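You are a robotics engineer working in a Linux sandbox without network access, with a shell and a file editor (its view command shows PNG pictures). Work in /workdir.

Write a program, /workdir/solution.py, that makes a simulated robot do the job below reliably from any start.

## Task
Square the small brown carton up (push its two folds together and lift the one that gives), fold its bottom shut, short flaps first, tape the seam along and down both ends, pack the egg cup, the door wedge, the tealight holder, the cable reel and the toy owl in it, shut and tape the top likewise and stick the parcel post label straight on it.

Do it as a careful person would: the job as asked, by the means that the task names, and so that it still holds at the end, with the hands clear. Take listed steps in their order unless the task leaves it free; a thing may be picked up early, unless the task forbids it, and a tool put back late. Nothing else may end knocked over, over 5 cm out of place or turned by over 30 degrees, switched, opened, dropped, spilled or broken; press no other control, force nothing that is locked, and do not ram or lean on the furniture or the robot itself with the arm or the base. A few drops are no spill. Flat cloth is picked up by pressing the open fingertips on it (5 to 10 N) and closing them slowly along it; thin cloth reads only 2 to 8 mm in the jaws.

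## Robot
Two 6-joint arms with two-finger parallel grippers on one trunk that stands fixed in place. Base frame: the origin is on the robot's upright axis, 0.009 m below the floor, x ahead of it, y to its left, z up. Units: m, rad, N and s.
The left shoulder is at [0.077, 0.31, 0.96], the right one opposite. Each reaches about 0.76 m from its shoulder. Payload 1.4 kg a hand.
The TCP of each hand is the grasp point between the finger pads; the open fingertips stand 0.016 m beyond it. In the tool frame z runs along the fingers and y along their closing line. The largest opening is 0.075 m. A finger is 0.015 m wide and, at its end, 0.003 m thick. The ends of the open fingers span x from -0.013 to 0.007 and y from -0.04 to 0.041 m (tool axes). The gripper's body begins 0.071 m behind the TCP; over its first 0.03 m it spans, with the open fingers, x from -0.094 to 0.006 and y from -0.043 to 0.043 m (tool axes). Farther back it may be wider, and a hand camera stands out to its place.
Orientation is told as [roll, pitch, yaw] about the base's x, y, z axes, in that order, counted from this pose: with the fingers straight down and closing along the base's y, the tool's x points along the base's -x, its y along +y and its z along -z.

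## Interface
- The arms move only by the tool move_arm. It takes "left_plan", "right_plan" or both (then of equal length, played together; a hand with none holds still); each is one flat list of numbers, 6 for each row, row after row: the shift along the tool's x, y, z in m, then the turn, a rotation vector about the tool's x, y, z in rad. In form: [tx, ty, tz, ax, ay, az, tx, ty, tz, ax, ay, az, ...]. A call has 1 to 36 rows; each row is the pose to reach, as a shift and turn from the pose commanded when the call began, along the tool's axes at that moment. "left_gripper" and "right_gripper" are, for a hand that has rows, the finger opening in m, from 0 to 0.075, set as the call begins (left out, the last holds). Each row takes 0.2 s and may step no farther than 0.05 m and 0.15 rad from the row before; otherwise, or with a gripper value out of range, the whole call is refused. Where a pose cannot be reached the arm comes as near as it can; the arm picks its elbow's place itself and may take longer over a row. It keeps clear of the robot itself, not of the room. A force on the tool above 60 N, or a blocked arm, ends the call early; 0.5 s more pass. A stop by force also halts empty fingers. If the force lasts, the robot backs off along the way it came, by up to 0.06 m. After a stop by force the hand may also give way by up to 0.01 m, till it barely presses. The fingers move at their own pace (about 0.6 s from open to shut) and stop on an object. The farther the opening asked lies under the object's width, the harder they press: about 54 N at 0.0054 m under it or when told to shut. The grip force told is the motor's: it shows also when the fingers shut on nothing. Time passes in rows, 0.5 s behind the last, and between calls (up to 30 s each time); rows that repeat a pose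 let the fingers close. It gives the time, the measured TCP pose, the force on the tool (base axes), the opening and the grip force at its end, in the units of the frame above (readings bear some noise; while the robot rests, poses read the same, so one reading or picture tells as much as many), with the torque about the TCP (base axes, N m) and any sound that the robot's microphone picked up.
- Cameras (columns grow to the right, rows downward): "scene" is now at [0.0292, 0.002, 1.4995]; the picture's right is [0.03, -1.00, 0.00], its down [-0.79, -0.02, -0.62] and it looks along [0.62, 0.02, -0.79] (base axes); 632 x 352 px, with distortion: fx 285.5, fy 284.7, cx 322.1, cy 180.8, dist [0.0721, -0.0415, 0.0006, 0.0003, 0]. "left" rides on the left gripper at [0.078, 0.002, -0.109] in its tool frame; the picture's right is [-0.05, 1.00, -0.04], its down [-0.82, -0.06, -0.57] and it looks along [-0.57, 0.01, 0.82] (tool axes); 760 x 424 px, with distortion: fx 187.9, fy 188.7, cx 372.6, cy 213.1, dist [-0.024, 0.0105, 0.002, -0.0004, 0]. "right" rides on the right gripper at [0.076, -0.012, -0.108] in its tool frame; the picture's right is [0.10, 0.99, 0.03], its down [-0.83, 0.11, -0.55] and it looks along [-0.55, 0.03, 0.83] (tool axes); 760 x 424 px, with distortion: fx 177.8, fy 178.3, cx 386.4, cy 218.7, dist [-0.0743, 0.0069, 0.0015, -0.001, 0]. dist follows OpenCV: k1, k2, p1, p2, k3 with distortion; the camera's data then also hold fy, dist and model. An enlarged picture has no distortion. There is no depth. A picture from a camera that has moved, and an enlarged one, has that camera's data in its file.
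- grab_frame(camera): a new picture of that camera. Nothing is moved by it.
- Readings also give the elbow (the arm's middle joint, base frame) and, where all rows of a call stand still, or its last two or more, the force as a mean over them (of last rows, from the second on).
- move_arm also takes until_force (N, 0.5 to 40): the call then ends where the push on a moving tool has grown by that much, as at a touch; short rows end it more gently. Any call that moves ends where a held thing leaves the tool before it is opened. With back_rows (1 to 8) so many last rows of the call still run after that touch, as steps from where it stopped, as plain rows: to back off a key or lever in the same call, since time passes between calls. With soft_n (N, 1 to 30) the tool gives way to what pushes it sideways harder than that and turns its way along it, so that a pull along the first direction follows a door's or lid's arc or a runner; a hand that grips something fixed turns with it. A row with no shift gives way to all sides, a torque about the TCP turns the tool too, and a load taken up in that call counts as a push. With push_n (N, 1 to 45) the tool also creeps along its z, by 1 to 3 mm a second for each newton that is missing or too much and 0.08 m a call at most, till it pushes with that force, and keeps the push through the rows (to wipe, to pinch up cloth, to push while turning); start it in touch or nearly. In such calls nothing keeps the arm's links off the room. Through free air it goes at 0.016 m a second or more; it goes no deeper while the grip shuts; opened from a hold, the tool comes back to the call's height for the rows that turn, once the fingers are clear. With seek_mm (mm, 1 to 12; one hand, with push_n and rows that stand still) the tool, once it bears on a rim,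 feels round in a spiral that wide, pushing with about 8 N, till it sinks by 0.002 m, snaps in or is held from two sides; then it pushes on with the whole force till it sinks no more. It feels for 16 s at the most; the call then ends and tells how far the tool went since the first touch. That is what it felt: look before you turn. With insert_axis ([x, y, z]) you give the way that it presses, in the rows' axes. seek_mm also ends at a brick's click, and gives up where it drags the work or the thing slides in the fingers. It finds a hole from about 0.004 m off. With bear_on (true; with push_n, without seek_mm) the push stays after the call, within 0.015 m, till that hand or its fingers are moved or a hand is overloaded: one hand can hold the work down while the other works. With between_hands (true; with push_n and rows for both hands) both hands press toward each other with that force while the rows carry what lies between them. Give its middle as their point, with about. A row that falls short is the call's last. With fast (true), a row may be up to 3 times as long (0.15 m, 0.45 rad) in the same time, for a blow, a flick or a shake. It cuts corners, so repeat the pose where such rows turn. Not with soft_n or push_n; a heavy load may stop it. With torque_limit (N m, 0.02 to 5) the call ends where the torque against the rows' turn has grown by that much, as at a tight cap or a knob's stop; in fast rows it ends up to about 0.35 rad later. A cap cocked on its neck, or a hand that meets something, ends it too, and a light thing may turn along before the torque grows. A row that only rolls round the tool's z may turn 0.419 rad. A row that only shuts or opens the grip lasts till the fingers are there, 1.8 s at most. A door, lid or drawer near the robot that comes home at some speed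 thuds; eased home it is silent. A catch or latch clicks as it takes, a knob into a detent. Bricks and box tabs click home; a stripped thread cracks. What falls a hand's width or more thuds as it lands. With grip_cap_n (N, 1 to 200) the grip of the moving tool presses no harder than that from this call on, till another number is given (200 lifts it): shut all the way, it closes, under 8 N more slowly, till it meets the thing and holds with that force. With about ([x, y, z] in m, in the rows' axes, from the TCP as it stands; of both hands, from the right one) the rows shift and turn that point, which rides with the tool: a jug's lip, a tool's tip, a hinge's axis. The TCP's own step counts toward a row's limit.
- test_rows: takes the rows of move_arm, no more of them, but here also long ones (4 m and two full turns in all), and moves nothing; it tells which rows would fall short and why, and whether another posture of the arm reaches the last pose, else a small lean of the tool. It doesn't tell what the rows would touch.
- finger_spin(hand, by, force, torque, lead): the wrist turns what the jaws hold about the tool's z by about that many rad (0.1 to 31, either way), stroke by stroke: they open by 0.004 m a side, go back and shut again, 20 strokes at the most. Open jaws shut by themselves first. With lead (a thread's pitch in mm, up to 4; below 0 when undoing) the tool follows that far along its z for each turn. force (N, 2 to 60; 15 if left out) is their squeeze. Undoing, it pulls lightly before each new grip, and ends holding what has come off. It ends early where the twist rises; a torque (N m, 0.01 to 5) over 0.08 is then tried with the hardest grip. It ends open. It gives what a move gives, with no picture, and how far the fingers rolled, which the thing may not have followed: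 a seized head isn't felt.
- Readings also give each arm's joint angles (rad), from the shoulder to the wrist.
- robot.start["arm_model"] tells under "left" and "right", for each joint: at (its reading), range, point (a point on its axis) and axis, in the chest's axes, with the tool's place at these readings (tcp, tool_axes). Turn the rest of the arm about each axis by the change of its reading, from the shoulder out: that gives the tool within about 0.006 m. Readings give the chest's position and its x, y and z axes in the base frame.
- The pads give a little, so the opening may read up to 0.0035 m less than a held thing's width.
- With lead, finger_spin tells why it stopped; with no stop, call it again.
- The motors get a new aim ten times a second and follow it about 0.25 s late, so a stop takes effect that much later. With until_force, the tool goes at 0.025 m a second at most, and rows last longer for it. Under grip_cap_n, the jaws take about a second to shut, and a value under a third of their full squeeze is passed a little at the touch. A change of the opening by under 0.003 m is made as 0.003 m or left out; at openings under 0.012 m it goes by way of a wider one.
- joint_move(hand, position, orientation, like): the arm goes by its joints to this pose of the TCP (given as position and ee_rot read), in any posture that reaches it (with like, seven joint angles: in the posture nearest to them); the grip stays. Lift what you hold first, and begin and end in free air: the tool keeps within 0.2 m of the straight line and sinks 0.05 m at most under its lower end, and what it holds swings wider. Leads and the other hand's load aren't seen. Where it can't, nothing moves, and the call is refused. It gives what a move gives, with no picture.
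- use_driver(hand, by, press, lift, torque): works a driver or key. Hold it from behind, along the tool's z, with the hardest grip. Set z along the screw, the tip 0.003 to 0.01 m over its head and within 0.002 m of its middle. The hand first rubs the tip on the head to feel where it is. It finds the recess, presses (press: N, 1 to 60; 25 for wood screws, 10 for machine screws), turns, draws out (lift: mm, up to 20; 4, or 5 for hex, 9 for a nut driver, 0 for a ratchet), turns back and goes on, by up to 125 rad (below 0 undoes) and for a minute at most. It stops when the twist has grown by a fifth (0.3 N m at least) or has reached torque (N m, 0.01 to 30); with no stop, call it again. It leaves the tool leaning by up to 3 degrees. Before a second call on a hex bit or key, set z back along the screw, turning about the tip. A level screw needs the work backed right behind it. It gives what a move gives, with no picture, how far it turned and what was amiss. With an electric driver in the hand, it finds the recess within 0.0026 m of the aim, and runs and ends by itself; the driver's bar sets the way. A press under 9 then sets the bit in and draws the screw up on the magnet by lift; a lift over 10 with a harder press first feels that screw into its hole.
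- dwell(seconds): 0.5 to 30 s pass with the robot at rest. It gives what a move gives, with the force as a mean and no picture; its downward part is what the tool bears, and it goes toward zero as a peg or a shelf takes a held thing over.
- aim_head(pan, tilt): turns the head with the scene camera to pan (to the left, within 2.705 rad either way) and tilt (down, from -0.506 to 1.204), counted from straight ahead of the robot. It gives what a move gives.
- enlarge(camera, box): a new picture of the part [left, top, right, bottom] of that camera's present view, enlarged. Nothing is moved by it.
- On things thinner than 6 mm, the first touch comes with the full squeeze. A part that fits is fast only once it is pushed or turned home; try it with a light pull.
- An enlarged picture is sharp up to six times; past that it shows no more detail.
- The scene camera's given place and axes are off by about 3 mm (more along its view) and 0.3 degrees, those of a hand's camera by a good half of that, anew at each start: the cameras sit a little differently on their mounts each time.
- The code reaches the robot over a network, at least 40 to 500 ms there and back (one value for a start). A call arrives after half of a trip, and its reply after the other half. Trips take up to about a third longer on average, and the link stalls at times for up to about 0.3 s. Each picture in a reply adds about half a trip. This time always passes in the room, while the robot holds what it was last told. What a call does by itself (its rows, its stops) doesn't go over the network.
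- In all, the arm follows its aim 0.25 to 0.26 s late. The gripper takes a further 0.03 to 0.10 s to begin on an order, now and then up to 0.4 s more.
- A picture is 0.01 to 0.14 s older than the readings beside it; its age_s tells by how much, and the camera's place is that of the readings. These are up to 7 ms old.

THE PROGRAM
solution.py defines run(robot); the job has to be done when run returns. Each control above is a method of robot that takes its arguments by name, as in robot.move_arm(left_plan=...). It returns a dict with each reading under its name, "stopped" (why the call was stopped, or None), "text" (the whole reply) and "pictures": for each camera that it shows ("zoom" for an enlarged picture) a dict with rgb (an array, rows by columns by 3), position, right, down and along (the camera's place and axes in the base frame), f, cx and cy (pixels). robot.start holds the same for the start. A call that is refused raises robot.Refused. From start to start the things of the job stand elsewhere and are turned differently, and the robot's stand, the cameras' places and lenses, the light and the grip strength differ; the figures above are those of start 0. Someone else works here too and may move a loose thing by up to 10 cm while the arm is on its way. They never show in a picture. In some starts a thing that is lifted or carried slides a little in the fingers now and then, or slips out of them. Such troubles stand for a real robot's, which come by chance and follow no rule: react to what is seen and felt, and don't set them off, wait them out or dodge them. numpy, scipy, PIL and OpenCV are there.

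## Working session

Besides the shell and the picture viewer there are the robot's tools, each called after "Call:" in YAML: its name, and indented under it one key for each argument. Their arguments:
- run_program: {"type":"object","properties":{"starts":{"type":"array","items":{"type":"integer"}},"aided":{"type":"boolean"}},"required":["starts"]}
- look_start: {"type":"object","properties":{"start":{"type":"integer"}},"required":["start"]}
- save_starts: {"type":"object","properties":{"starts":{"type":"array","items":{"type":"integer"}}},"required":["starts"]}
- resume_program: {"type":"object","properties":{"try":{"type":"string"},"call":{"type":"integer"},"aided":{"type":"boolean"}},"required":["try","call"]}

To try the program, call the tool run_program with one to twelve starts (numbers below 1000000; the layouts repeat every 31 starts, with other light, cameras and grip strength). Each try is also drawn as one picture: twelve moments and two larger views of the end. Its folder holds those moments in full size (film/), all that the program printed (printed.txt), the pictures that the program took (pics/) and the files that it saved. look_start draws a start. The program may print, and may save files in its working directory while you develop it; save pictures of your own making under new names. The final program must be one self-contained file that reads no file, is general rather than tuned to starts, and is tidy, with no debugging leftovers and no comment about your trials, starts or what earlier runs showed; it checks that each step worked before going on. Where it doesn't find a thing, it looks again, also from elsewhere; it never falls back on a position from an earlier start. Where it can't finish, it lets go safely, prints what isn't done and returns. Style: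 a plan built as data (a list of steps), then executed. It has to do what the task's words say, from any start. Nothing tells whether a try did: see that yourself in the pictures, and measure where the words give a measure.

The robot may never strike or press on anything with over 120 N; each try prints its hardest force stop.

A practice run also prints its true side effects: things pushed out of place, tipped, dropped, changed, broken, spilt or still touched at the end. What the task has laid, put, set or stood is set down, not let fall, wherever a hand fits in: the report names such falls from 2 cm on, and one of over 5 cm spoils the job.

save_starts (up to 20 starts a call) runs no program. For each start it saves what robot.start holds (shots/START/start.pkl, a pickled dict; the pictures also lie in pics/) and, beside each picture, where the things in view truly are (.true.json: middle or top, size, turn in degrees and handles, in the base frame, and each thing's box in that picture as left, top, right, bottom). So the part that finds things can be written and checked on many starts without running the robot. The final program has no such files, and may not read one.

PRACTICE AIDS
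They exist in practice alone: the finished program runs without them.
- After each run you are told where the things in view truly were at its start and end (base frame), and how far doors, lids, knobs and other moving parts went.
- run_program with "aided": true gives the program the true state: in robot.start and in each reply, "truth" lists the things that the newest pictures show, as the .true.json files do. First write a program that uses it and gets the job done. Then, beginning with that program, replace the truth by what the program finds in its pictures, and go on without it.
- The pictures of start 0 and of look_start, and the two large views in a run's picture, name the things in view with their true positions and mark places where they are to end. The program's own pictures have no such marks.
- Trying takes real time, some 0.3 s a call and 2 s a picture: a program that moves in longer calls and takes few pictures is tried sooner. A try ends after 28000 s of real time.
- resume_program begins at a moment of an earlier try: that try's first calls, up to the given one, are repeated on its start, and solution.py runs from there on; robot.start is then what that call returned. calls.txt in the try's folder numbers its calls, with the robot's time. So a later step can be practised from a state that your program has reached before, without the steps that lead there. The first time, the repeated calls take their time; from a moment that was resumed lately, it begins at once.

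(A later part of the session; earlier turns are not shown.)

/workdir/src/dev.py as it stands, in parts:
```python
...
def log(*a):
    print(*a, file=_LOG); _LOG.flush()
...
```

View /workdir/runs/054_start6/film.png

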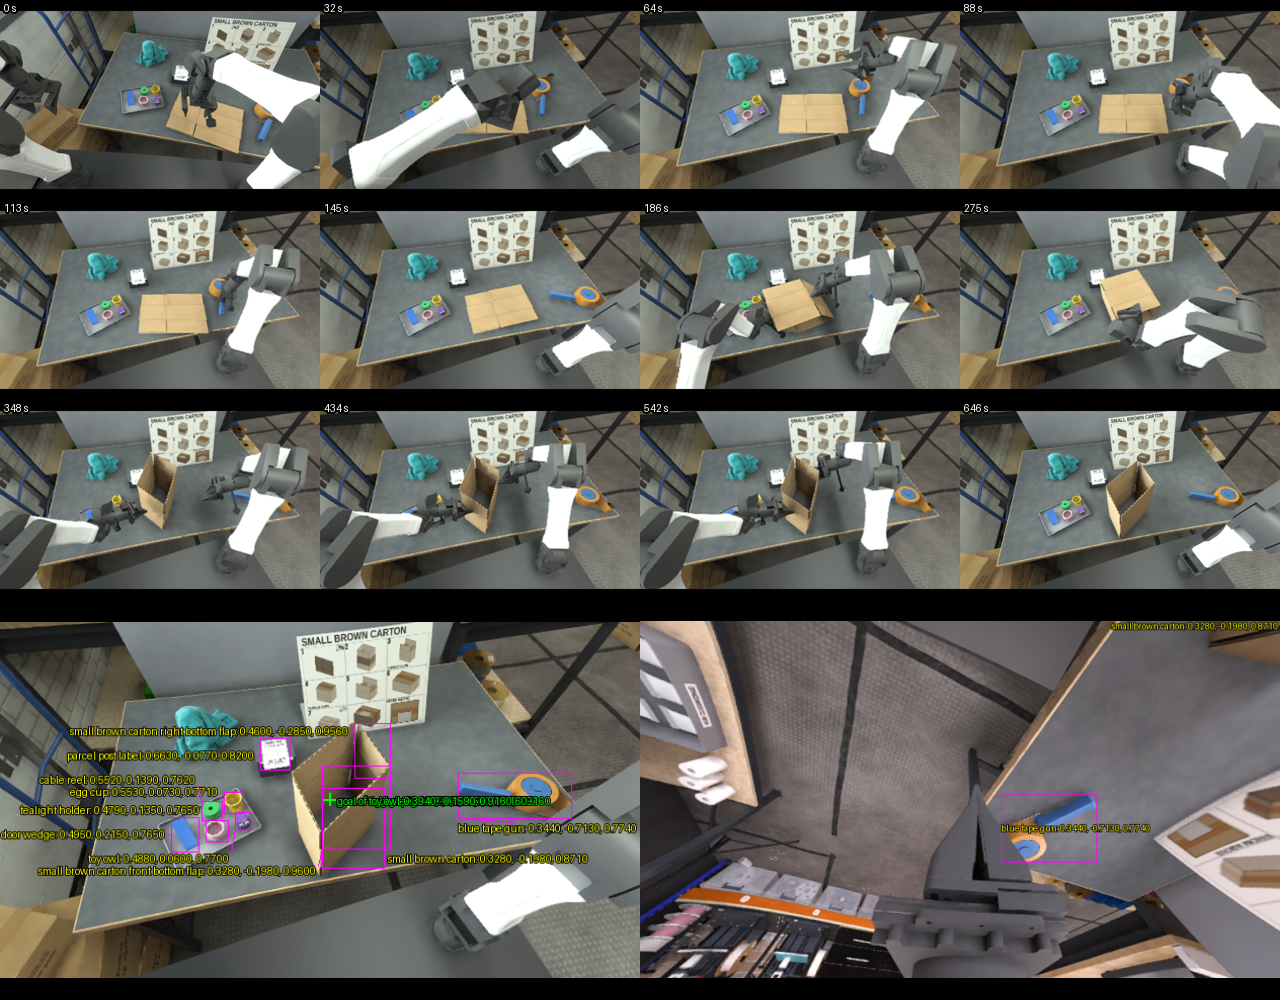

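```bash
cd /workdir && cat > lg <<'E'
#!/bin/bash
# lg [run] [width] : the log without plain calls (A=regex keeps these angles, e.g. A=lw or A=.bf)
d=$(ls -d runs/${1:-}* | tail -1); [ -d runs/$1 ] && d=runs/$1; echo $d; grep -v '^#[0-9]* [a-z_]* t=\|^     [lr] \|^viewing' $d/log.txt | sed -E "s/\b(${A:-zzz}):/\1=/g; s/ ?\b[a-z]{2,3}:-?[0-9]+\??//g; s/np.float64|array//g; s/(-?[0-9]+)\.([] ,])/\1\2/g; s/-0\b([] ,])/0\1/g; s/\[ +/[/g; s/\| -?180.0 -?0.0//; s/(0\.[0-9]{3})[0-9]+( |\])/\1\2/g" | tr -s ' ' | cut -c1-${2:-200}
E
grep -m3 -B4 '!!' runs/054_start13/log.txt | cut -c1-330; for s in 0 8 23 9; do A=lw ./lg 054_start$s | awk '/gun aside/{p=1} /fold the short/{p=0} p' | grep '=====\|XXX\|peak\|^take\|^hover\|choose sq\|^ true\|(13[0-9]\|(12[0-9]\|^gun' | uniq | cut -c1-140; done
```

```text
     r [0.2655 -0.2756 0.9932 | 26.1 35.4 -90.1] F[0.4, 0.2, 1.1] w0.0749
#50 grab_frame t=None {'camera': 'right'}
#51 move_arm t=80.8 
     r [0.2348 -0.2714 0.9368 | -31.4 -25.4 12.8] F[0.1, -0.8, -0.7] w0.0749
     !! right hand out of reach, approached as far as the arm can: row 31 (row 31: the arm would meet the robot's body; short by 0.007 m and 0.087 rad)
--
     r [0.2667 -0.2761 0.9934 | 26.1 34.9 -89.6] F[0.1, 0.8, -0.3] w0.0749
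#64 grab_frame t=None {'camera': 'right'}
#65 move_arm t=110.1 
     r [0.2379 -0.2712 0.9388 | -31.7 -25.7 13.2] F[1.1, -0.5, 1.1] w0.0749
     !! right hand out of reach, approached as far as the arm can: row 31 (row 31: the arm would meet the robot's body; short by 0.007 m and 0.087 rad)
--
     r [0.2670 -0.2771 0.9927 | 26.3 34.7 -89.9] F[1.3, -1.2, -0.2] w0.0749
#78 grab_frame t=None {'camera': 'right'}
#79 move_arm t=139.1 
     r [0.2330 -0.2735 0.9335 | -29.9 -24.8 10.5] F[1.7, 0.2, 1.1] w0.0749
     !! right hand out of reach, approached as far as the arm can: row 30 (row 30: the arm would meet the robot's body; short by 0.004 m and 0.052 rad)
===== lay the tape gun aside attempt 0 call 66 t 107.5 cpu 8
gun [0.619 -0.482 0.775 127.8] 0.0010
gun [0.622 -0.487 0.775 127.7] 0.0010
hover tape gun [3 -5 0] 0.2
take right tape gun 0.021 0.023 [-1 -2 8]
gun [0.484 -0.646 0.775 135.3] 0.0008
XXXXX the tape gun is not where it was laid call 82
 true [9 -73 6] -82.0 0 lw=2?
===== lay the tape gun aside attempt 1 call 87 t 135.4 cpu 11
gun [0.483 -0.646 0.775 135.3] 0.0008
gun [0.485 -0.650 0.775 134.8] 0.0009
hover tape gun [2 -4 0] 0.5
take right tape gun 0.021 0.023 [1 -2 7]
gun [0.459 -0.616 0.775 130.0] 0.0008
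===== square the carton up attempt 0 call 103 t 164.8 cpu 12
 true [0 -74 5] -90.0 0 lw=2
choose square_up l [0, 40] 3.70 [0 3.2]
choose square_up r [40] 0.48 
>> (((128.0), 1.5), ([1, 4, -2]), ([2, -3, 5])) [0.4 -3.2 -4.3] [1.8 3.5 -2.6] [0.486, -0.202, 0.753] -91.0 1 lw=123
>> peak 128 corner 63.7 [-0.4 -0.5 -4.1] [-0.4 -0.7 1.4] [0.487, -0.203, 0.751] -91.0 0 lw=63
>> (((135.0), 1.5), ([2, 5, 0]), ([2, 6, 19])) [0.7 -3.5 -3.7] [2.1 1.9 -3.8] [0.489, -0.208, 0.751] -90.0 0 lw=127
>> peak 163 corner 73.3 [-0.3 -1 -4.6] [-0.3 -0.1 -1.2] [0.488, -0.232, 0.751] -90.0 0 lw=73
>> (((135.0), 1.5), ([0, 5, -1]), ([3, 6, 18])) [0.8 -3.2 -3.3] [1.3 1.5 -3.8] [0.49, -0.209, 0.752] -91.0 0 lw=128
>> peak 185 corner 75.0 [-0.5 -0.4 -4 ] [-0.4 -0.7 -0.9] [0.49, -0.235, 0.751] -90.0 0 lw=74
>> (((135.0), 1.5), ([1, 4, 0]), ([3, 7, 18])) [0.8 -3.2 -3.2] [1 1 -3.4] [0.492, -0.211, 0.751] -92.0 0 lw=128
>> peak 205 corner 75.0 [-0.6 -0.7 -4.7] [-0.4 -0.4 -1 ] [0.491, -0.237, 0.751] -91.0 0 lw=74
>> (((135.0), 1.5), ([0, 5, -2]), ([5, 6, 19])) [0.3 -2.7 -3.3] [1.3 1.2 -3 ] [0.494, -0.211, 0.751] -92.0 0 lw=127
>> peak 225 corner 74.5 [-0.3 -0.6 -4.4] [-0.2 0.2 -2 ] [0.492, -0.237, 0.751] -91.0 0 lw=74
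>> (((135.0), 1.5), ([1, 5, -1]), ([5, 7, 18])) [0.8 -3.3 -3 ] [0.3 0.5 -2.8] [0.495, -0.211, 0.751] -93.0 0 lw=128
>> peak 246 corner 74.9 [-0.2 -0.7 -4.4] [-0.9 -0.4 -0.9] [0.493, -0.236, 0.751] -92.0 0 lw=74
>> (((135.0), 1.5), ([0, 4, -1]), ([5, 7, 18])) [0.7 -2.8 -2.8] [1 0.8 -2.5] [0.494, -0.212, 0.751] -93.0 0 lw=128
>> peak 266 corner 76.4 [-0.6 -0.4 -4.1] [-1.1 -0.7 -0.8] [0.494, -0.241, 0.751] -91.0 0 lw=76
 true [-1 -18 75] -91.0 0 lw=76
XXXXX the carton is not square call 161
 true [0 -18 75] -91.0 0 lw=76?
===== square the carton up attempt 1 call 163 t 664.9 cpu 21
choose square_up l [0, 45] 1.88 [0.7 1.4]
choose square_up r [40] 1.20 [0.3 0.7 0 0 0 ]
>> (((128.0), 1.5), ([-1, 11, -1]), ([0, 2, 2])) [1.7 -6.3 -5.4] [0.7 1.6 -1.6] [0.494, -0.229, 0.752] -92.0 1 lw=124
>> peak 128 corner 83.8 [0.2 -2.8 -5.7] [-0.3 -0.1 0.5] [0.494, -0.23, 0.751] -92.0 0 lw=83
>> (((135.0), 1.5), ([-2, 10, -1]), ([2, -4, 4])) [2.2 -6.6 -4.7] [1.4 3.3 -1.9] [0.496, -0.233, 0.754] -91.0 2 lw=131
>> peak 136 corner 86.6 [1.2 -3.7 -5.5] [-1.4 -0.7 1.4] [0.495, -0.231, 0.751] -91.0 0 lw=86
>> (((135.0), 1.5), ([-1, 11, -1]), ([0, -3, 3])) [1.1 -6 -6.2] [2.1 3.5 -1.8] [0.497, -0.232, 0.754] -90.0 2 lw=130
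>> peak 141 corner 87.0 [0.1 -2.3 -4.9] [-1.1 -0.6 1.6] [0.497, -0.231, 0.751] -90.0 0 lw=86
>> (((135.0), 1.5), ([-1, 10, -1]), ([1, -5, 4])) [1.7 -6.4 -5.8] [2.3 3.9 -2 ] [0.499, -0.232, 0.753] -90.0 1 lw=130
>> peak 145 corner 86.7 [0.8 -3.2 -5.4] [-0.7 -0.3 1.1] [0.498, -0.231, 0.751] -90.0 0 lw=86
>> (((135.0), 1.5), ([-2, 11, -2]), ([1, -3, 3])) [1 -5.6 -6.2] [2 3.5 -2 ] [0.5, -0.233, 0.754] -90.0 2 lw=131
>> peak 149 corner 87.2 [0.4 -2.4 -4.6] [0 0.2 0.5] [0.499, -0.231, 0.751] -90.0 0 lw=87
>> (((135.0), 1.5), ([-1, 10, -1]), ([0, -4, 4])) [2 -6.4 -4.9] [2.8 3.9 -2.1] [0.501, -0.234, 0.754] -90.0 2 lw=131
>> peak 153 corner 87.3 [0.4 -2.7 -5.1] [-0.6 -0.1 0.4] [0.5, -0.231, 0.751] -90.0 0 lw=87
>> (((135.0), 1.5), ([-1, 10, -1]), ([0, -2, 3])) [1.3 -6 -6.2] [2 3.1 -1.5] [0.501, -0.234, 0.754] -90.0 2 lw=131
>> peak 157 corner 88.0 [1.3 -3.4 -5 ] [-1 -0.6 1.1] [0.501, -0.231, 0.751] -90.0 0 lw=87
 true [0 -3 77] -90.0 0 lw=87
===== stand the carton bottom up attempt 0 call 209 t 1027.6 cpu 30
 true [78 -10 1] -90.0 90 lw=83
===== lay the tape gun ready attempt 0 call 221 t 1067.8 cpu 31
gun [0.459 -0.616 0.775 130.0] 0.0008
gun [0.461 -0.619 0.775 129.4] 0.0010
hover tape gun [1 -3 0] 0.6
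take right tape gun 0.021 0.023 [2 -2 8]
gun [0.502 -0.540 0.775 91.0] 0.0008
===== lay the tape gun aside attempt 0 call 62 t 101.0 cpu 5
gun [0.357 -0.574 0.777 165.8] 0.0005
gun [0.357 -0.577 0.777 165.9] 0.0011
hover tape gun [0 -2 0] 0.1
take right tape gun 0.021 0.023 [0 -2 5]
gun [0.355 -0.638 0.777 58.5] 0.0008
===== square the carton up attempt 0 call 78 t 126.9 cpu 6
 true [1 -75 5] -90.0 0 lw=2
choose square_up l [40, 40] 0.40 
choose square_up r [30] 0.42 
>> (((128.0), 1.5), ([-2, 3, -4]), ([6, -7, 2])) [0.3 -1.7 -3 ] [0.3 4.2 -1.7] [0.446, -0.225, 0.755] -83.0 2 lw=124
>> peak 128 corner 64.3 [0.4 -1.4 -6.1] [-0.3 -0.5 0.4] [0.44, -0.221, 0.751] -87.0 0 lw=64
>> (((135.0), 1.5), ([-1, 4, -5]), ([9, 0, 20])) [0.4 -2.2 -3.1] [0.4 3.5 -5.2] [0.444, -0.217, 0.751] -86.0 0 lw=54
>> peak 162 corner 48.1 [0.7 -2.1 -6.6] [-0.5 -0.4 -0.1] [0.443, -0.218, 0.751] -86.0 0 lw=48
 true [4 -50 59] -86.0 0 lw=48
XXXXX the carton is not square call 106
 true [4 -50 59] -86.0 0 lw=48?
===== square the carton up attempt 1 call 108 t 258.0 cpu 8
choose square_up l [40, 40] 0.40 
choose square_up r [40] 0.42 
>> (((128.0), 1.5), ([-3, 9, -5]), ([5, -4, 1])) [5.4 -9.7 -9.2] [0.2 3.1 -1.2] [0.447, -0.212, 0.754] -83.0 2 lw=124
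>> peak 128 corner 69.4 [2.3 -4.7 -9.2] [-0.4 -0.7 1.2] [0.444, -0.207, 0.751] -85.0 0 lw=69
>> (((135.0), 1.5), ([-1, 8, -5]), ([7, -7, 4])) [4.6 -8.6 -7.7] [-0.4 3.7 -1.3] [0.453, -0.218, 0.756] -80.0 2 lw=133
>> peak 156 corner 89.5 [2 -4.1 -8.6] [-0.5 -1 1.3] [0.447, -0.214, 0.751] -84.0 0 lw=89
 true [1 -1 77] -84.0 0 lw=89
===== stand the carton bottom up attempt 0 call 126 t 363.9 cpu 10
 true [77 2 0] -84.0 90 lw=85
===== lay the tape gun ready attempt 0 call 138 t 404.3 cpu 12
===== lay the tape gun aside attempt 0 call 59 t 98.2 cpu 5
gun [0.385 -0.502 0.769 158.2] 0.0005
gun [0.385 -0.502 0.769 158.2] 0.0006
gun [0.384 -0.504 0.769 158.3] 0.0013
hover tape gun [-1 -1 0] 0.1
take right tape gun 0.021 0.023 [3 -2 5]
gun [0.436 -0.592 0.769 66.4] 0.0008
===== square the carton up attempt 0 call 75 t 126.4 cpu 6
 true [-25 -72 5] -108.0 0 lw=2
 true [-24 -71 5] -108.0 0 lw=2
choose square_up l [20, 40] 3.74 [0.8 3 ]
choose square_up r [0] 0.19 
>> (((128.0), 1.5), ([-5, 0, -5]), ([3, -5, 5])) [1.2 -1.5 -1.7] [0.7 3.5 -1.4] [0.497, -0.157, 0.742] -102.0 1 lw=121
>> peak 128 corner 62.1 [-0.3 0.4 -3.8] [-0.3 0.1 -1 ] [0.495, -0.157, 0.739] -103.0 0 lw=62
>> (((135.0), 1.5), ([-5, 0, -6]), ([6, 0, 14])) [0 -0.9 -3.2] [0.9 2.6 -2.3] [0.494, -0.16, 0.741] -103.0 1 lw=128
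>> peak 165 corner 83.4 [-0.3 0.4 -3.5] [-0.3 -0.2 -0.7] [0.494, -0.161, 0.739] -103.0 0 lw=83
>> (((135.0), 1.5), ([-5, 1, -6]), ([2, -1, 9])) [0.3 -1.2 -2.5] [1.6 2.8 -1.5] [0.496, -0.166, 0.741] -102.0 1 lw=131
>> peak 174 corner 87.6 [0 0.1 -3.4] [-0.5 -0.3 -0.3] [0.496, -0.166, 0.739] -102.0 0 lw=87
 true [2 -4 77] -102.0 0 lw=87
===== stand the carton bottom up attempt 0 call 121 t 363.7 cpu 9
 true [73 -27 0] -102.0 90 lw=81
===== lay the tape gun ready attempt 0 call 132 t 400.4 cpu 10
===== lay the tape gun aside attempt 0 call 60 t 108.1 cpu 5
gun [0.359 -0.748 0.771 -152.5] 0.0011
gun [0.359 -0.748 0.771 -152.6] 0.0013
gun [0.360 -0.754 0.771 -152.8] 0.0003
hover tape gun [1 -6 0] 0.2
take right tape gun 0.021 0.023 [0 -2 13]
gun [0.441 -0.595 0.771 65.7] 0.0009
===== square the carton up attempt 0 call 76 t 139.7 cpu 6
 true [6 -74 5] -85.0 0 lw=2
choose square_up l [30, 40] 9.62 [5.5 7.4]
choose square_up r [20] 1.50 [0 1.2 0 0 0 ]
XXXXX a fingertip has slipped off its fold call 88
 true [-1 -74 4] -90.0 0 lw=2
===== square the carton up attempt 1 call 93 t 188.7 cpu 8
 true [1 -74 5] -90.0 0 lw=2
choose square_up l [10, 40] 9.16 [5.5 7.2]
choose square_up r [60] 0.60 
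>> (((128.0), 1.5), ([2, -5, 10]), ([6, 5, 13])) [1 -0.8 -2.7] [0.7 1.1 -2.1] [0.42, -0.178, 0.745] -89.0 5 lw=127
>> peak 128 corner 74.4 [-0.6 0.2 -4.3] [-1.8 -0.9 1.2] [0.42, -0.182, 0.735] -89.0 0 lw=73
>> (((135.0), 1.5), ([4, -6, 15]), ([8, 4, 16])) [0.6 -0.6 -3.7] [1.2 1.9 -2.9] [0.422, -0.182, 0.748] -89.0 7 lw=135
>> peak 149 corner 74.6 [-0.8 -0.1 -5.2] [-0.8 -0.3 0 ] [0.416, -0.197, 0.735] -90.0 0 lw=74
>> (((135.0), 1.5), ([3, -6, 13]), ([6, 5, 15])) [0.3 0 -3.3] [2.2 2.2 -3.2] [0.42, -0.198, 0.735] -89.0 0 lw=127
>> peak 169 corner 73.5 [-0.8 -0.2 -5 ] [-0.4 0.4 -0.9] [0.416, -0.211, 0.735] -89.0 0 lw=72
>> (((135.0), 1.5), ([5, -5, 13]), ([2, 6, 11])) [0.1 -0.3 -2.9] [1 1 -2] [0.419, -0.204, 0.735] -88.0 0 lw=129
>> peak 191 corner 74.0 [-0.9 0.3 -4.3] [-1.9 -0.8 0.9] [0.417, -0.213, 0.735] -89.0 0 lw=74
>> (((135.0), 1.5), ([5, -6, 12]), ([3, 5, 12])) [-0.2 0.9 -2 ] [2.6 2.3 -3.2] [0.42, -0.204, 0.735] -87.0 0 lw=129
>> peak 213 corner 75.3 [-0.4 -0.3 -4.6] [-2.6 -2.5 2.7] [0.418, -0.212, 0.735] -88.0 0 lw=74
>> (((135.0), 1.5), ([5, -6, 12]), ([4, 7, 12])) [-0.2 0.9 -1.9] [0.9 0.9 -2 ] [0.422, -0.204, 0.735] -87.0 0 lw=129
>> peak 232 corner 74.7 [-0.7 -0.1 -4.2] [-1.6 -0.7 0.6] [0.419, -0.212, 0.735] -88.0 0 lw=74
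>> (((135.0), 1.5), ([5, -6, 11]), ([4, 5, 13])) [-0.3 0.9 -1.8] [2.8 2.4 -3.2] [0.422, -0.203, 0.735] -86.0 0 lw=129
>> peak 253 corner 83.5 [-1.4 0.9 -3.8] [-0.4 0.1 -0.5] [0.42, -0.216, 0.735] -87.0 0 lw=74
 true [1 -18 75] -87.0 0 lw=74
XXXXX the carton is not square call 151
 true [0 -18 74] -87.0 0 lw=74?
===== square the carton up attempt 2 call 153 t 676.7 cpu 13
choose square_up l [0, 40] 11.66 [8.2 9.1]
choose square_up r [60] 2.21 [0 1.5 0 0 0 ]
>> (((128.0), 1.5), ([-1, 8, -4]), ([6, 1, 7])) [0.9 -4.4 -3 ] [0.6 1.8 -1.3] [0.417, -0.209, 0.737] -89.0 1 lw=125
>> peak 128 corner 93.3 [-0.2 -1.9 -5.4] [-2.1 -1.1 1.8] [0.417, -0.207, 0.735] -89.0 0 lw=92
 true [0 5 77] -89.0 0 lw=92
===== stand the carton bottom up attempt 0 call 165 t 711.2 cpu 14
 true [77 -4 0] -88.0 90 lw=83
===== lay the tape gun ready attempt 0 call 176 t 747.8 cpu 15
```

```bash
cd /workdir && ls && wc -l src/*.py && cat mk
```

```text
dry
exp
lg
mk
mont.py
old
pics
runs
shots
solution.py
src
start0
sub.py
tmp
zs
   210 src/bench.py
    34 src/carry.py
   107 src/dev.py
    53 src/fake.py
   305 src/find.py
   108 src/fold.py
   230 src/handle.py
     1 src/head.py
   244 src/kin.py
   106 src/label.py
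    71 src/main.py
   127 src/pack.py
   263 src/rig.py
   198 src/see.py
   125 src/tape.py
    78 src/tools.py
   132 src/touch.py
  2392 total
#!/usr/bin/env python3
"""mk [final] [STOP=n] [FAILS=n] [SOFT=a,b] [RESUME=run:call] [EXTRA=exp/x.py] -> solution.py"""
import sys,re
o=dict(a.split('=',1) for a in sys.argv[1:] if '=' in a); final='final' in sys.argv
parts=['head','kin','rig','see','find','touch','bench']+([] if final else ['dev'])+['handle','fold','carry','tape','pack','label','main']
out=[]
for n in parts:
    out.append(''.join(l for l in open(f'/workdir/src/{n}.py') if '# LOCAL' not in l and not(final and '# DEV' in l)).strip('\n')+'\n')
s=out[0]+'\n\n'.join(out[1:])
if not final:
    r=o.get('RESUME'); r=r and (r.split(':')[0],int(r.split(':')[1]))
    s+='\nSTOP,FAILS,SOFT,RESUME=%s,%s,%r,%r\n'%(o.get('STOP',99),o.get('FAILS',99),[x for x in o.get('SOFT','').split(',') if x],r)
    s+='_run=run\ndef run(robot):\n    try: _run(robot)\n    except SystemExit: pass\n    except Exception:\n        import traceback; log(traceback.format_exc()); raise\n'
    if 'EXTRA' in o: s+=open(o['EXTRA']).read()
open('/workdir/solution.py','w').write(s); compile(s,'solution.py','exec')
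```

```bash
cd /workdir && cat src/head.py src/main.py src/handle.py
```

```text
"""Squares a flat carton up, shuts and tapes its bottom, packs it, shuts and tapes its top and labels it."""
from label import *  # LOCAL

# ---------------------------------------------------------------- the plan

ATTEMPTS = 5


def shutting(end, peak, seconds):
    return [('fold the short %s flaps' % end, fold_short_flaps, peak, seconds),
            ('fold the long %s flaps' % end, fold_long_flaps, peak, seconds),
            ('tape the %s seam from one end' % end, tape_end),
            ('turn the carton end for end', half_turn),
            ('tape the %s seam from the other end' % end, tape_end)]


PLAN = [('find the things', survey),
        ('calibrate the left hand', calibrate, 'left'),
        ('calibrate the right hand', calibrate, 'right'),
        ('lay the tape gun aside', lay_gun_aside),
        ('square the carton up', square_up),
        ('stand the carton bottom up', stand_bottom_up),
        ('lay the tape gun ready', lay_gun_ready),
        *shutting('bottom', 150, 30),
        ('turn the carton over', turn_over),
        *[('pack the ' + name, pack, name) for name in ITEMS],
        *shutting('top', 142, 120),
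        ('stick the label on', stick_label),
        ('put the tape gun back', put_gun_back)]


def get_clear(bench):
    """Takes the hands off what they touch, lays what they hold back where it was and parks them."""
    rig = bench.rig
    for hand in reversed(HANDS):
        if bench.has_lost(hand):
            bench.let_go(hand)
        if rig.room(hand, rig.joints(hand)[None], None, ('arm', 'stand'))[0] < 0.02:
            pose = rig.pose(hand).moved(-0.015 * unit(rig.aim[hand].force))
            rig.move({hand: [rig.pose(hand), pose, pose.back(0.02).moved(0.07 * UP)]}, step=0.012)
    for hand in HANDS:
        if bench.load[hand] not in (None, 'label'):
            lay_down(bench, hand, bench.taken[hand])
    rig.park()


def carry_out(bench, name, step, *arguments):
    """Tries a step till its own checks pass."""
    for bench.attempt in range(ATTEMPTS):
        try:
            if bench.attempt:
                get_clear(bench)
                if bench.carton:
                    bench.find_carton()
            begin_step(bench, name)  # DEV
            step(bench, *arguments)
            return True
        except Failed as trouble:
            print('%s: %s' % (name, trouble))
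            failed_step(bench, trouble)  # DEV
    return False


def run(robot):
    bench = Bench(Rig(robot))
    bench = dev_begin(bench, PLAN)  # DEV
    for k, step in enumerate(PLAN):
        if not carry_out(bench, *step):
            carry_out(bench, 'let go', get_clear)
            print('Not done: %s.' % '; '.join(name for name, *_ in PLAN[k:]))
            return
    print('The parcel is packed, taped and labelled.')
from bench import *  # LOCAL

# ---------------------------------------------------------------- squaring and moving the carton

ACROSS = -90 * DEG


def slide(bench, goal):
    """Draws the flat carton over the table under the open fingertips."""
    rig, pose = bench.rig, bench.carton.pose
    ahead = np.cross(UP, pose.R[:, 0])
    start = fingertips(pose.p + 0.005 * UP, leaning(ahead, 20 * DEG), -ahead)
    end = goal.pose * pose.inv() * start
    rig.travel('right', start.moved(0.04 * UP), 0.075)
    bench.confirm_carton()
    bench.expect(goal)
    rig.move({'right': [start, Aim(start, -6 * UP)]}, step=0.01, rest=1)
    rig.move({'right': [Aim(end, -6 * UP)] * 3 + [end, end.moved(0.05 * UP)]}, step=0.012, turn=0.05)
    rig.park()
    bench.find_carton()


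def square_up(bench):
    """Pushes the folds together, lifts the right one, and bends the walls past square till they stay square."""
    rig, goal = bench.rig, flat_carton(*bench.squaring_spot - (0, 0.075), bench.level, ACROSS)
    for slack in (0.02, 0.025, 0.03):
        pose = bench.carton.pose
        if bench.carton.corner < 10 * DEG and (norm(pose.p - goal.pose.p) > slack or pose.angle_to(goal.pose) > 7 * slack):
            slide(bench, goal)
    flat, corner = bench.carton, bench.carton.corner / DEG
    along = heading(bearing(flat.pose.R[:, 0]))
    fold = np.r_[flat.wall(FAR).p[:2], bench.level] - Carton.LENGTH / 2 * along

    def raised(angle):
        return Carton(Pose(fold + (0.11 + 0.075 * math.cos(angle * DEG)) * along, flat.pose.R), angle * DEG).resting(bench.level)

    def anvil(angle, slant, tilt):
        way = rot(UP, slant * DEG) @ along
        tilt += max(0, angle - 90) / 45 * (60 - tilt)
        return fingertips(fold - (0.003 + 0.007 * math.sin(slant * DEG)) * along + 0.002 * UP, leaning(way, tilt * DEG), np.cross(way, UP))

    def lifter(angle, slant):
        way = rot(UP, -slant * DEG) @ -along
        point = fold + (0.223 + angle * 5e-5) * along + max(0, angle - 60) * 1.2e-4 * UP + 0.15 * leaning(along, (90 + angle) * DEG)
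        return fingertips(point, leaning(way, (35 + angle / 10) * DEG), np.cross(UP, way))

    def push(*stages):
        rig.move({'left': [Aim(anvil(angle, *left), 0.8 * force * along - (9 if angle < 60 else 4) * UP) for angle, force in stages],
                  'right': [Aim(lifter(angle, *right), -force * along) for angle, force in stages]}, step=0.01, rest=2)
        state(bench, (stages[-1], *[np.round((rig.pose(h).p - rig.aim[h].p) * 1000) for h in HANDS]))  # DEV
        if max(abs((rig.pose(h).p - rig.aim[h].p) @ along) for h in HANDS) > 0.028:
            raise Failed('a fingertip has slipped off its fold')

    ignore = ('carton', 'arm', 'table')
    left, _ = choose(rig, 'left', {(slant, tilt): slant / 100 + abs(tilt - 40) / 40 for slant in range(0, 41, 10) for tilt in (30, 35, 40, 45)},
                     lambda *o: [anvil(2, *o).moved(-0.012 * along), anvil(135, *o)], 0, None, ignore)
    right, _ = choose(rig, 'right', {(slant,): slant / 100 for slant in range(0, 61, 10)},
                      lambda *o: [lifter(2, *o).moved(0.012 * along + 0.04 * UP)] + [lifter(a, *o) for a in (2, 45, 90, 135)], 0.01, None, ignore)
    first, inward = {'left': anvil(2, *left), 'right': lifter(corner, *right)}, {'left': 0.012 * along, 'right': -0.012 * along}
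    bring(rig, {h: first[h].moved(0.04 * UP - inward[h]) for h in HANDS}, {'left': 0.0, 'right': 0.01})
    bench.confirm_carton()
    bench.expect(raised(88), flat, raised(25), raised(55))
    rig.move({h: [first[h].moved(-inward[h]), Aim(first[h].moved(-inward[h]), -2.2 * UP), Aim(first[h].moved(inward[h]), -2.2 * UP)]
              for h in HANDS} if corner < 10 else {h: first[h].moved(-inward[h]) for h in HANDS}, step=0.008, rest=1)
    if corner < 10:
        rig.move({'left': Aim(first['left'], 6 * along - 9 * UP), 'right': Aim(first['right'], -7 * along - 3 * UP)}, step=0.008, rest=2)
        push((6, 10), (10, 13), (12, 17 + 2 * bench.attempt))
        push((20, 13), (30, 9))
        push((40, 6), (50, 4), (60, 2))
    peak = 128
    for _ in range(7):
        push(*[(angle, 1.5) for angle in np.linspace(max(corner, 60), min(peak, 135), 7)])
        rig.wait(min(4 * (peak - 135), 60))
        push(*[(angle, 0) for angle in np.linspace(min(peak, 135), 90, 5)])
        rig.move({'right': rig.aim['right'].moved(0.05 * along)}, rest=3)
        corner = (bench.see_carton(bench.view_of(bench.carton.pose.p, 0.42)) or bench.carton).corner / DEG
        state(bench, 'peak %.0f corner %.1f' % (peak, corner))  # DEV
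        if not 60 < corner < 87.5:
            break
        peak += (90 - corner) / 0.75
    rig.move({h: rig.aim[h].moved(0.04 * UP - 2 * inward[h]) for h in HANDS})
    rig.park()
    if abs(bench.find_carton().corner - 90 * DEG) > 6 * DEG:
        raise Failed('the carton is not square')


def bring(rig, goals, openings=None):
    """Takes the hands to these poses, one after the other; a hand that is in the way makes room first."""
    for hand, goal in goals.items():
        opening = openings[hand] if openings else 0.0
        q = rig.arm[hand].inverse([goal])[0]
        first = len(goals) == 2 and hand == next(iter(goals))
        if first and rig.room(hand, q, opening)[0] < min(0.03, rig.room(hand, q, opening, ['arm'])[0]):
            rig.park(OTHER[hand])
        rig.travel(hand, goal, opening)


def take_hold(bench, ways):
    """Comes to the first touch of each hand."""
    bring(bench.rig, {h: eased(way[0], 0.022) for h, way in ways.items()})
    bench.confirm_carton()
    bench.rig.move({h: [eased(way[0]), way[0]] for h, way in ways.items()}, step=0.012, turn=0.09, rest=1)


def let_off(rig, ways, gap=0.025):
    rig.move({h: [eased(way[-1]), eased(way[-1], gap)] for h, way in ways.items()}, step=0.012)


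def shove(bench, spot, turn):
    """Slides and turns the standing carton on the table, between a fingertip on each of two walls."""
    rig, carton = bench.rig, bench.carton
    shift = np.r_[spot[:2] - carton.pose.p[:2], 0]
    shares = np.linspace(0, 1, 2 + int(max(abs(turn) / (18 * DEG), norm(shift) / 0.06)))
    cartons = [carton.at(carton.pose.turned(UP, s * turn).moved(s * shift)) for s in shares]
    halfway = carton.at(carton.pose.turned(UP, turn / 2))
    left = min(range(4), key=lambda side: halfway.on_wall(side, 1)[1][1])
    touches = {h: [Touch(*c.on_wall(side, 5, 0.025)) for c in cartons] for h, side in zip(HANDS, (left, left ^ 1))}
    ways = steer(rig, touches, [c.panels() for c in cartons])
    take_hold(bench, ways)
    bench.expect(cartons[-1])
    rig.move(ways, step=0.012, turn=0.09, rest=2)
    let_off(rig, ways)
    bench.find_carton()


def set_carton(bench, spot, yaw=ACROSS, slack=0.02):
    """Brings the carton to this spot and turn by the shorter way."""
    for _ in range(5):
        pose = bench.carton.pose
        turn = wrap(yaw - bearing(pose.R[:, 0]), math.pi)
        if norm(spot[:2] - pose.p[:2]) < slack and abs(turn) < 5.5 * slack:
            return
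        shove(bench, spot, turn)
        slack *= 1.2
    raise Failed('the carton does not stay where it is put')


def half_turn(bench):
    """Turns the carton till its taped end, passing on the robot's side, is on the left."""
    bench.find_carton()
    for _ in range(5):
        lid = bench.carton.lid()
        taped = max((1, -1), key=lambda end: taped_share(bench.view, bench.level, lid.at(np.outer((.05, .065, .08, .095), end * AHEAD)), lid.R[:, 1]))
        to_go = (bearing(taped * lid.R[:, 0]) / DEG - 30) % 360 - 60
        if to_go < 60:
            return set_carton(bench, bench.spot)
        shove(bench, bench.spot, ((135 if to_go > 150 else 45) - to_go) * DEG)
        bench.rig.park()
        bench.find_carton()
    raise Failed('the carton does not turn')


def lay_over(bench, spot):
    """Lifts the standing carton by a fingertip on each end wall, near the robot's side, so that its weight lays it over."""
    rig, carton = bench.rig, bench.carton
    axis, pivot = heading(bearing(carton.pose.R[:, 0])), vec(0, -0.052, -0.003)
    poses = []
    for share, angle, rise in ((0, 0, 0), (0.2, 12, 0.035), (0.5, 45, 0.07), (0.8, 80, 0.08), (0.9, 90, 0.04), (1, 90, 0.004)):
        turned = carton.pose.turned(axis, -angle * DEG, carton.pose.at(pivot))
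        poses.append(turned.moved(np.r_[share * (spot[:2] - carton.pose.at(pivot)[:2]), rise]))
    touches = {hand: [Touch(pose.at(pivot - side * (Carton.LENGTH / 2 + Carton.BOARD) * AHEAD), 8.5 * side * axis)
                      for pose in poses] for hand, side in zip(HANDS, (1, -1))}
    ways = steer(rig, touches, [carton.at(pose).panels() for pose in poses])
    take_hold(bench, ways)
    bench.expect(carton.at(poses[-1]).resting(bench.level), carton)
    for k in range(1, len(poses)):
        rig.move({h: ways[h][k] for h in HANDS}, step=0.008, turn=0.08, rest=1)
        state(bench, (k, [np.round((rig.pose(h).p - rig.aim[h].p) * 1000) for h in HANDS]))  # DEV
    let_off(rig, ways)
    bench.find_carton()


def stand_up(bench, spot):
    """Pinches the lying carton's upper flap on the robot's side and raises that end till the carton stands."""
    rig, carton = bench.rig, bench.carton
    axis = heading(bearing(carton.pose.R[:, 0]))
    ahead = np.cross(UP, axis)
    pinch = carton.pose.local(carton.pose.p - 0.108 * ahead + (Carton.WIDTH + Carton.BOARD) / 2 * UP)

    def raised(angle, lift=0.0):
        shift = min(1, angle / 55) * np.r_[spot[:2] - carton.pose.p[:2], 0] - 0.06 * math.sin(2 * angle * DEG) * ahead
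        return carton.at(carton.pose.turned(axis, -angle * DEG).moved(shift)).resting(bench.level + lift)

    stages = {angle: raised(angle, 0.012 * (0 < angle < 90)).pose for angle in (0, 12, 25, 45, 60, 65, 70, 80, 90)}

    def poses(first, last, slant, side):
        def pinching(angle, pitch):
            along = rot(axis, -pitch * DEG) @ ahead
            return Pose(stages[angle].at(pinch), axes(math.cos(slant * DEG) * along + math.sin(slant * DEG) * axis, side * axis))

        start, end = pinching(0, first), pinching(90, last)
        return [start.moved(-0.05 * ahead), start, pinching(first, first), pinching(45, 45), pinching(last, last),
                pinching(last, last).moved(-0.012 * UP), end, end.moved(0.05 * UP)]

    options = {(first, last, slant, side): (first + 90 - last) / 100 + abs(slant) / 200 for first in (0, 12, 25)
               for last in (60, 65, 70, 80) for slant in range(-50, 51, 10) for side in (1, -1) if slant * side <= 20}
    picks = {h: choose(rig, h, options, poses, 0.04, None, ('carton', 'arm')) for h in HANDS}
    hand = min(picks, key=lambda h: picks[h][1])
    way = poses(*picks[hand][0])
    rig.park(OTHER[hand])
    rig.travel(hand, way[0], 0.05)
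    bench.confirm_carton()
    bench.expect(raised(90), carton)
    rig.move({hand: way[1]}, step=0.015, rest=1)
    rig.grip(hand, 0, 6, grip_cap_n=25)
    try:
        rig.move({hand: way[2:6]}, step=0.012, turn=0.08, rest=2)
        state(bench, rig.width(hand))  # DEV
    finally:
        rig.grip(hand, 0.05)
    rig.move({hand: way[6]}, step=0.008, rest=2)
    rig.move({hand: way[7]}, step=0.015)
    rig.park()
    if abs(bench.find_carton().pose.R[2, 2]) < 0.9:
        raise Failed('the carton does not stand')


def stand_bottom_up(bench):
    if abs(bench.carton.pose.R[2, 2]) < 0.9:
        stand_up(bench, bench.spot + (0.015, 0))


def turn_over(bench):
    if bench.carton.pose.R[2, 2] > 0.9 and bench.carton.flaps[1, FAR] > 45 * DEG:
        set_carton(bench, bench.spot, ACROSS, 0.03)
        lay_over(bench, vec(max(0.44, bench.spot[0]), bench.spot[1] - 0.06))
    if abs(bench.carton.pose.R[2, 2]) < 0.9:
        stand_up(bench, bench.packing_spot + (0.01, 0))
    if bench.carton.flaps[1, FAR] > 45 * DEG:
        raise Failed('the carton has not turned over')
```

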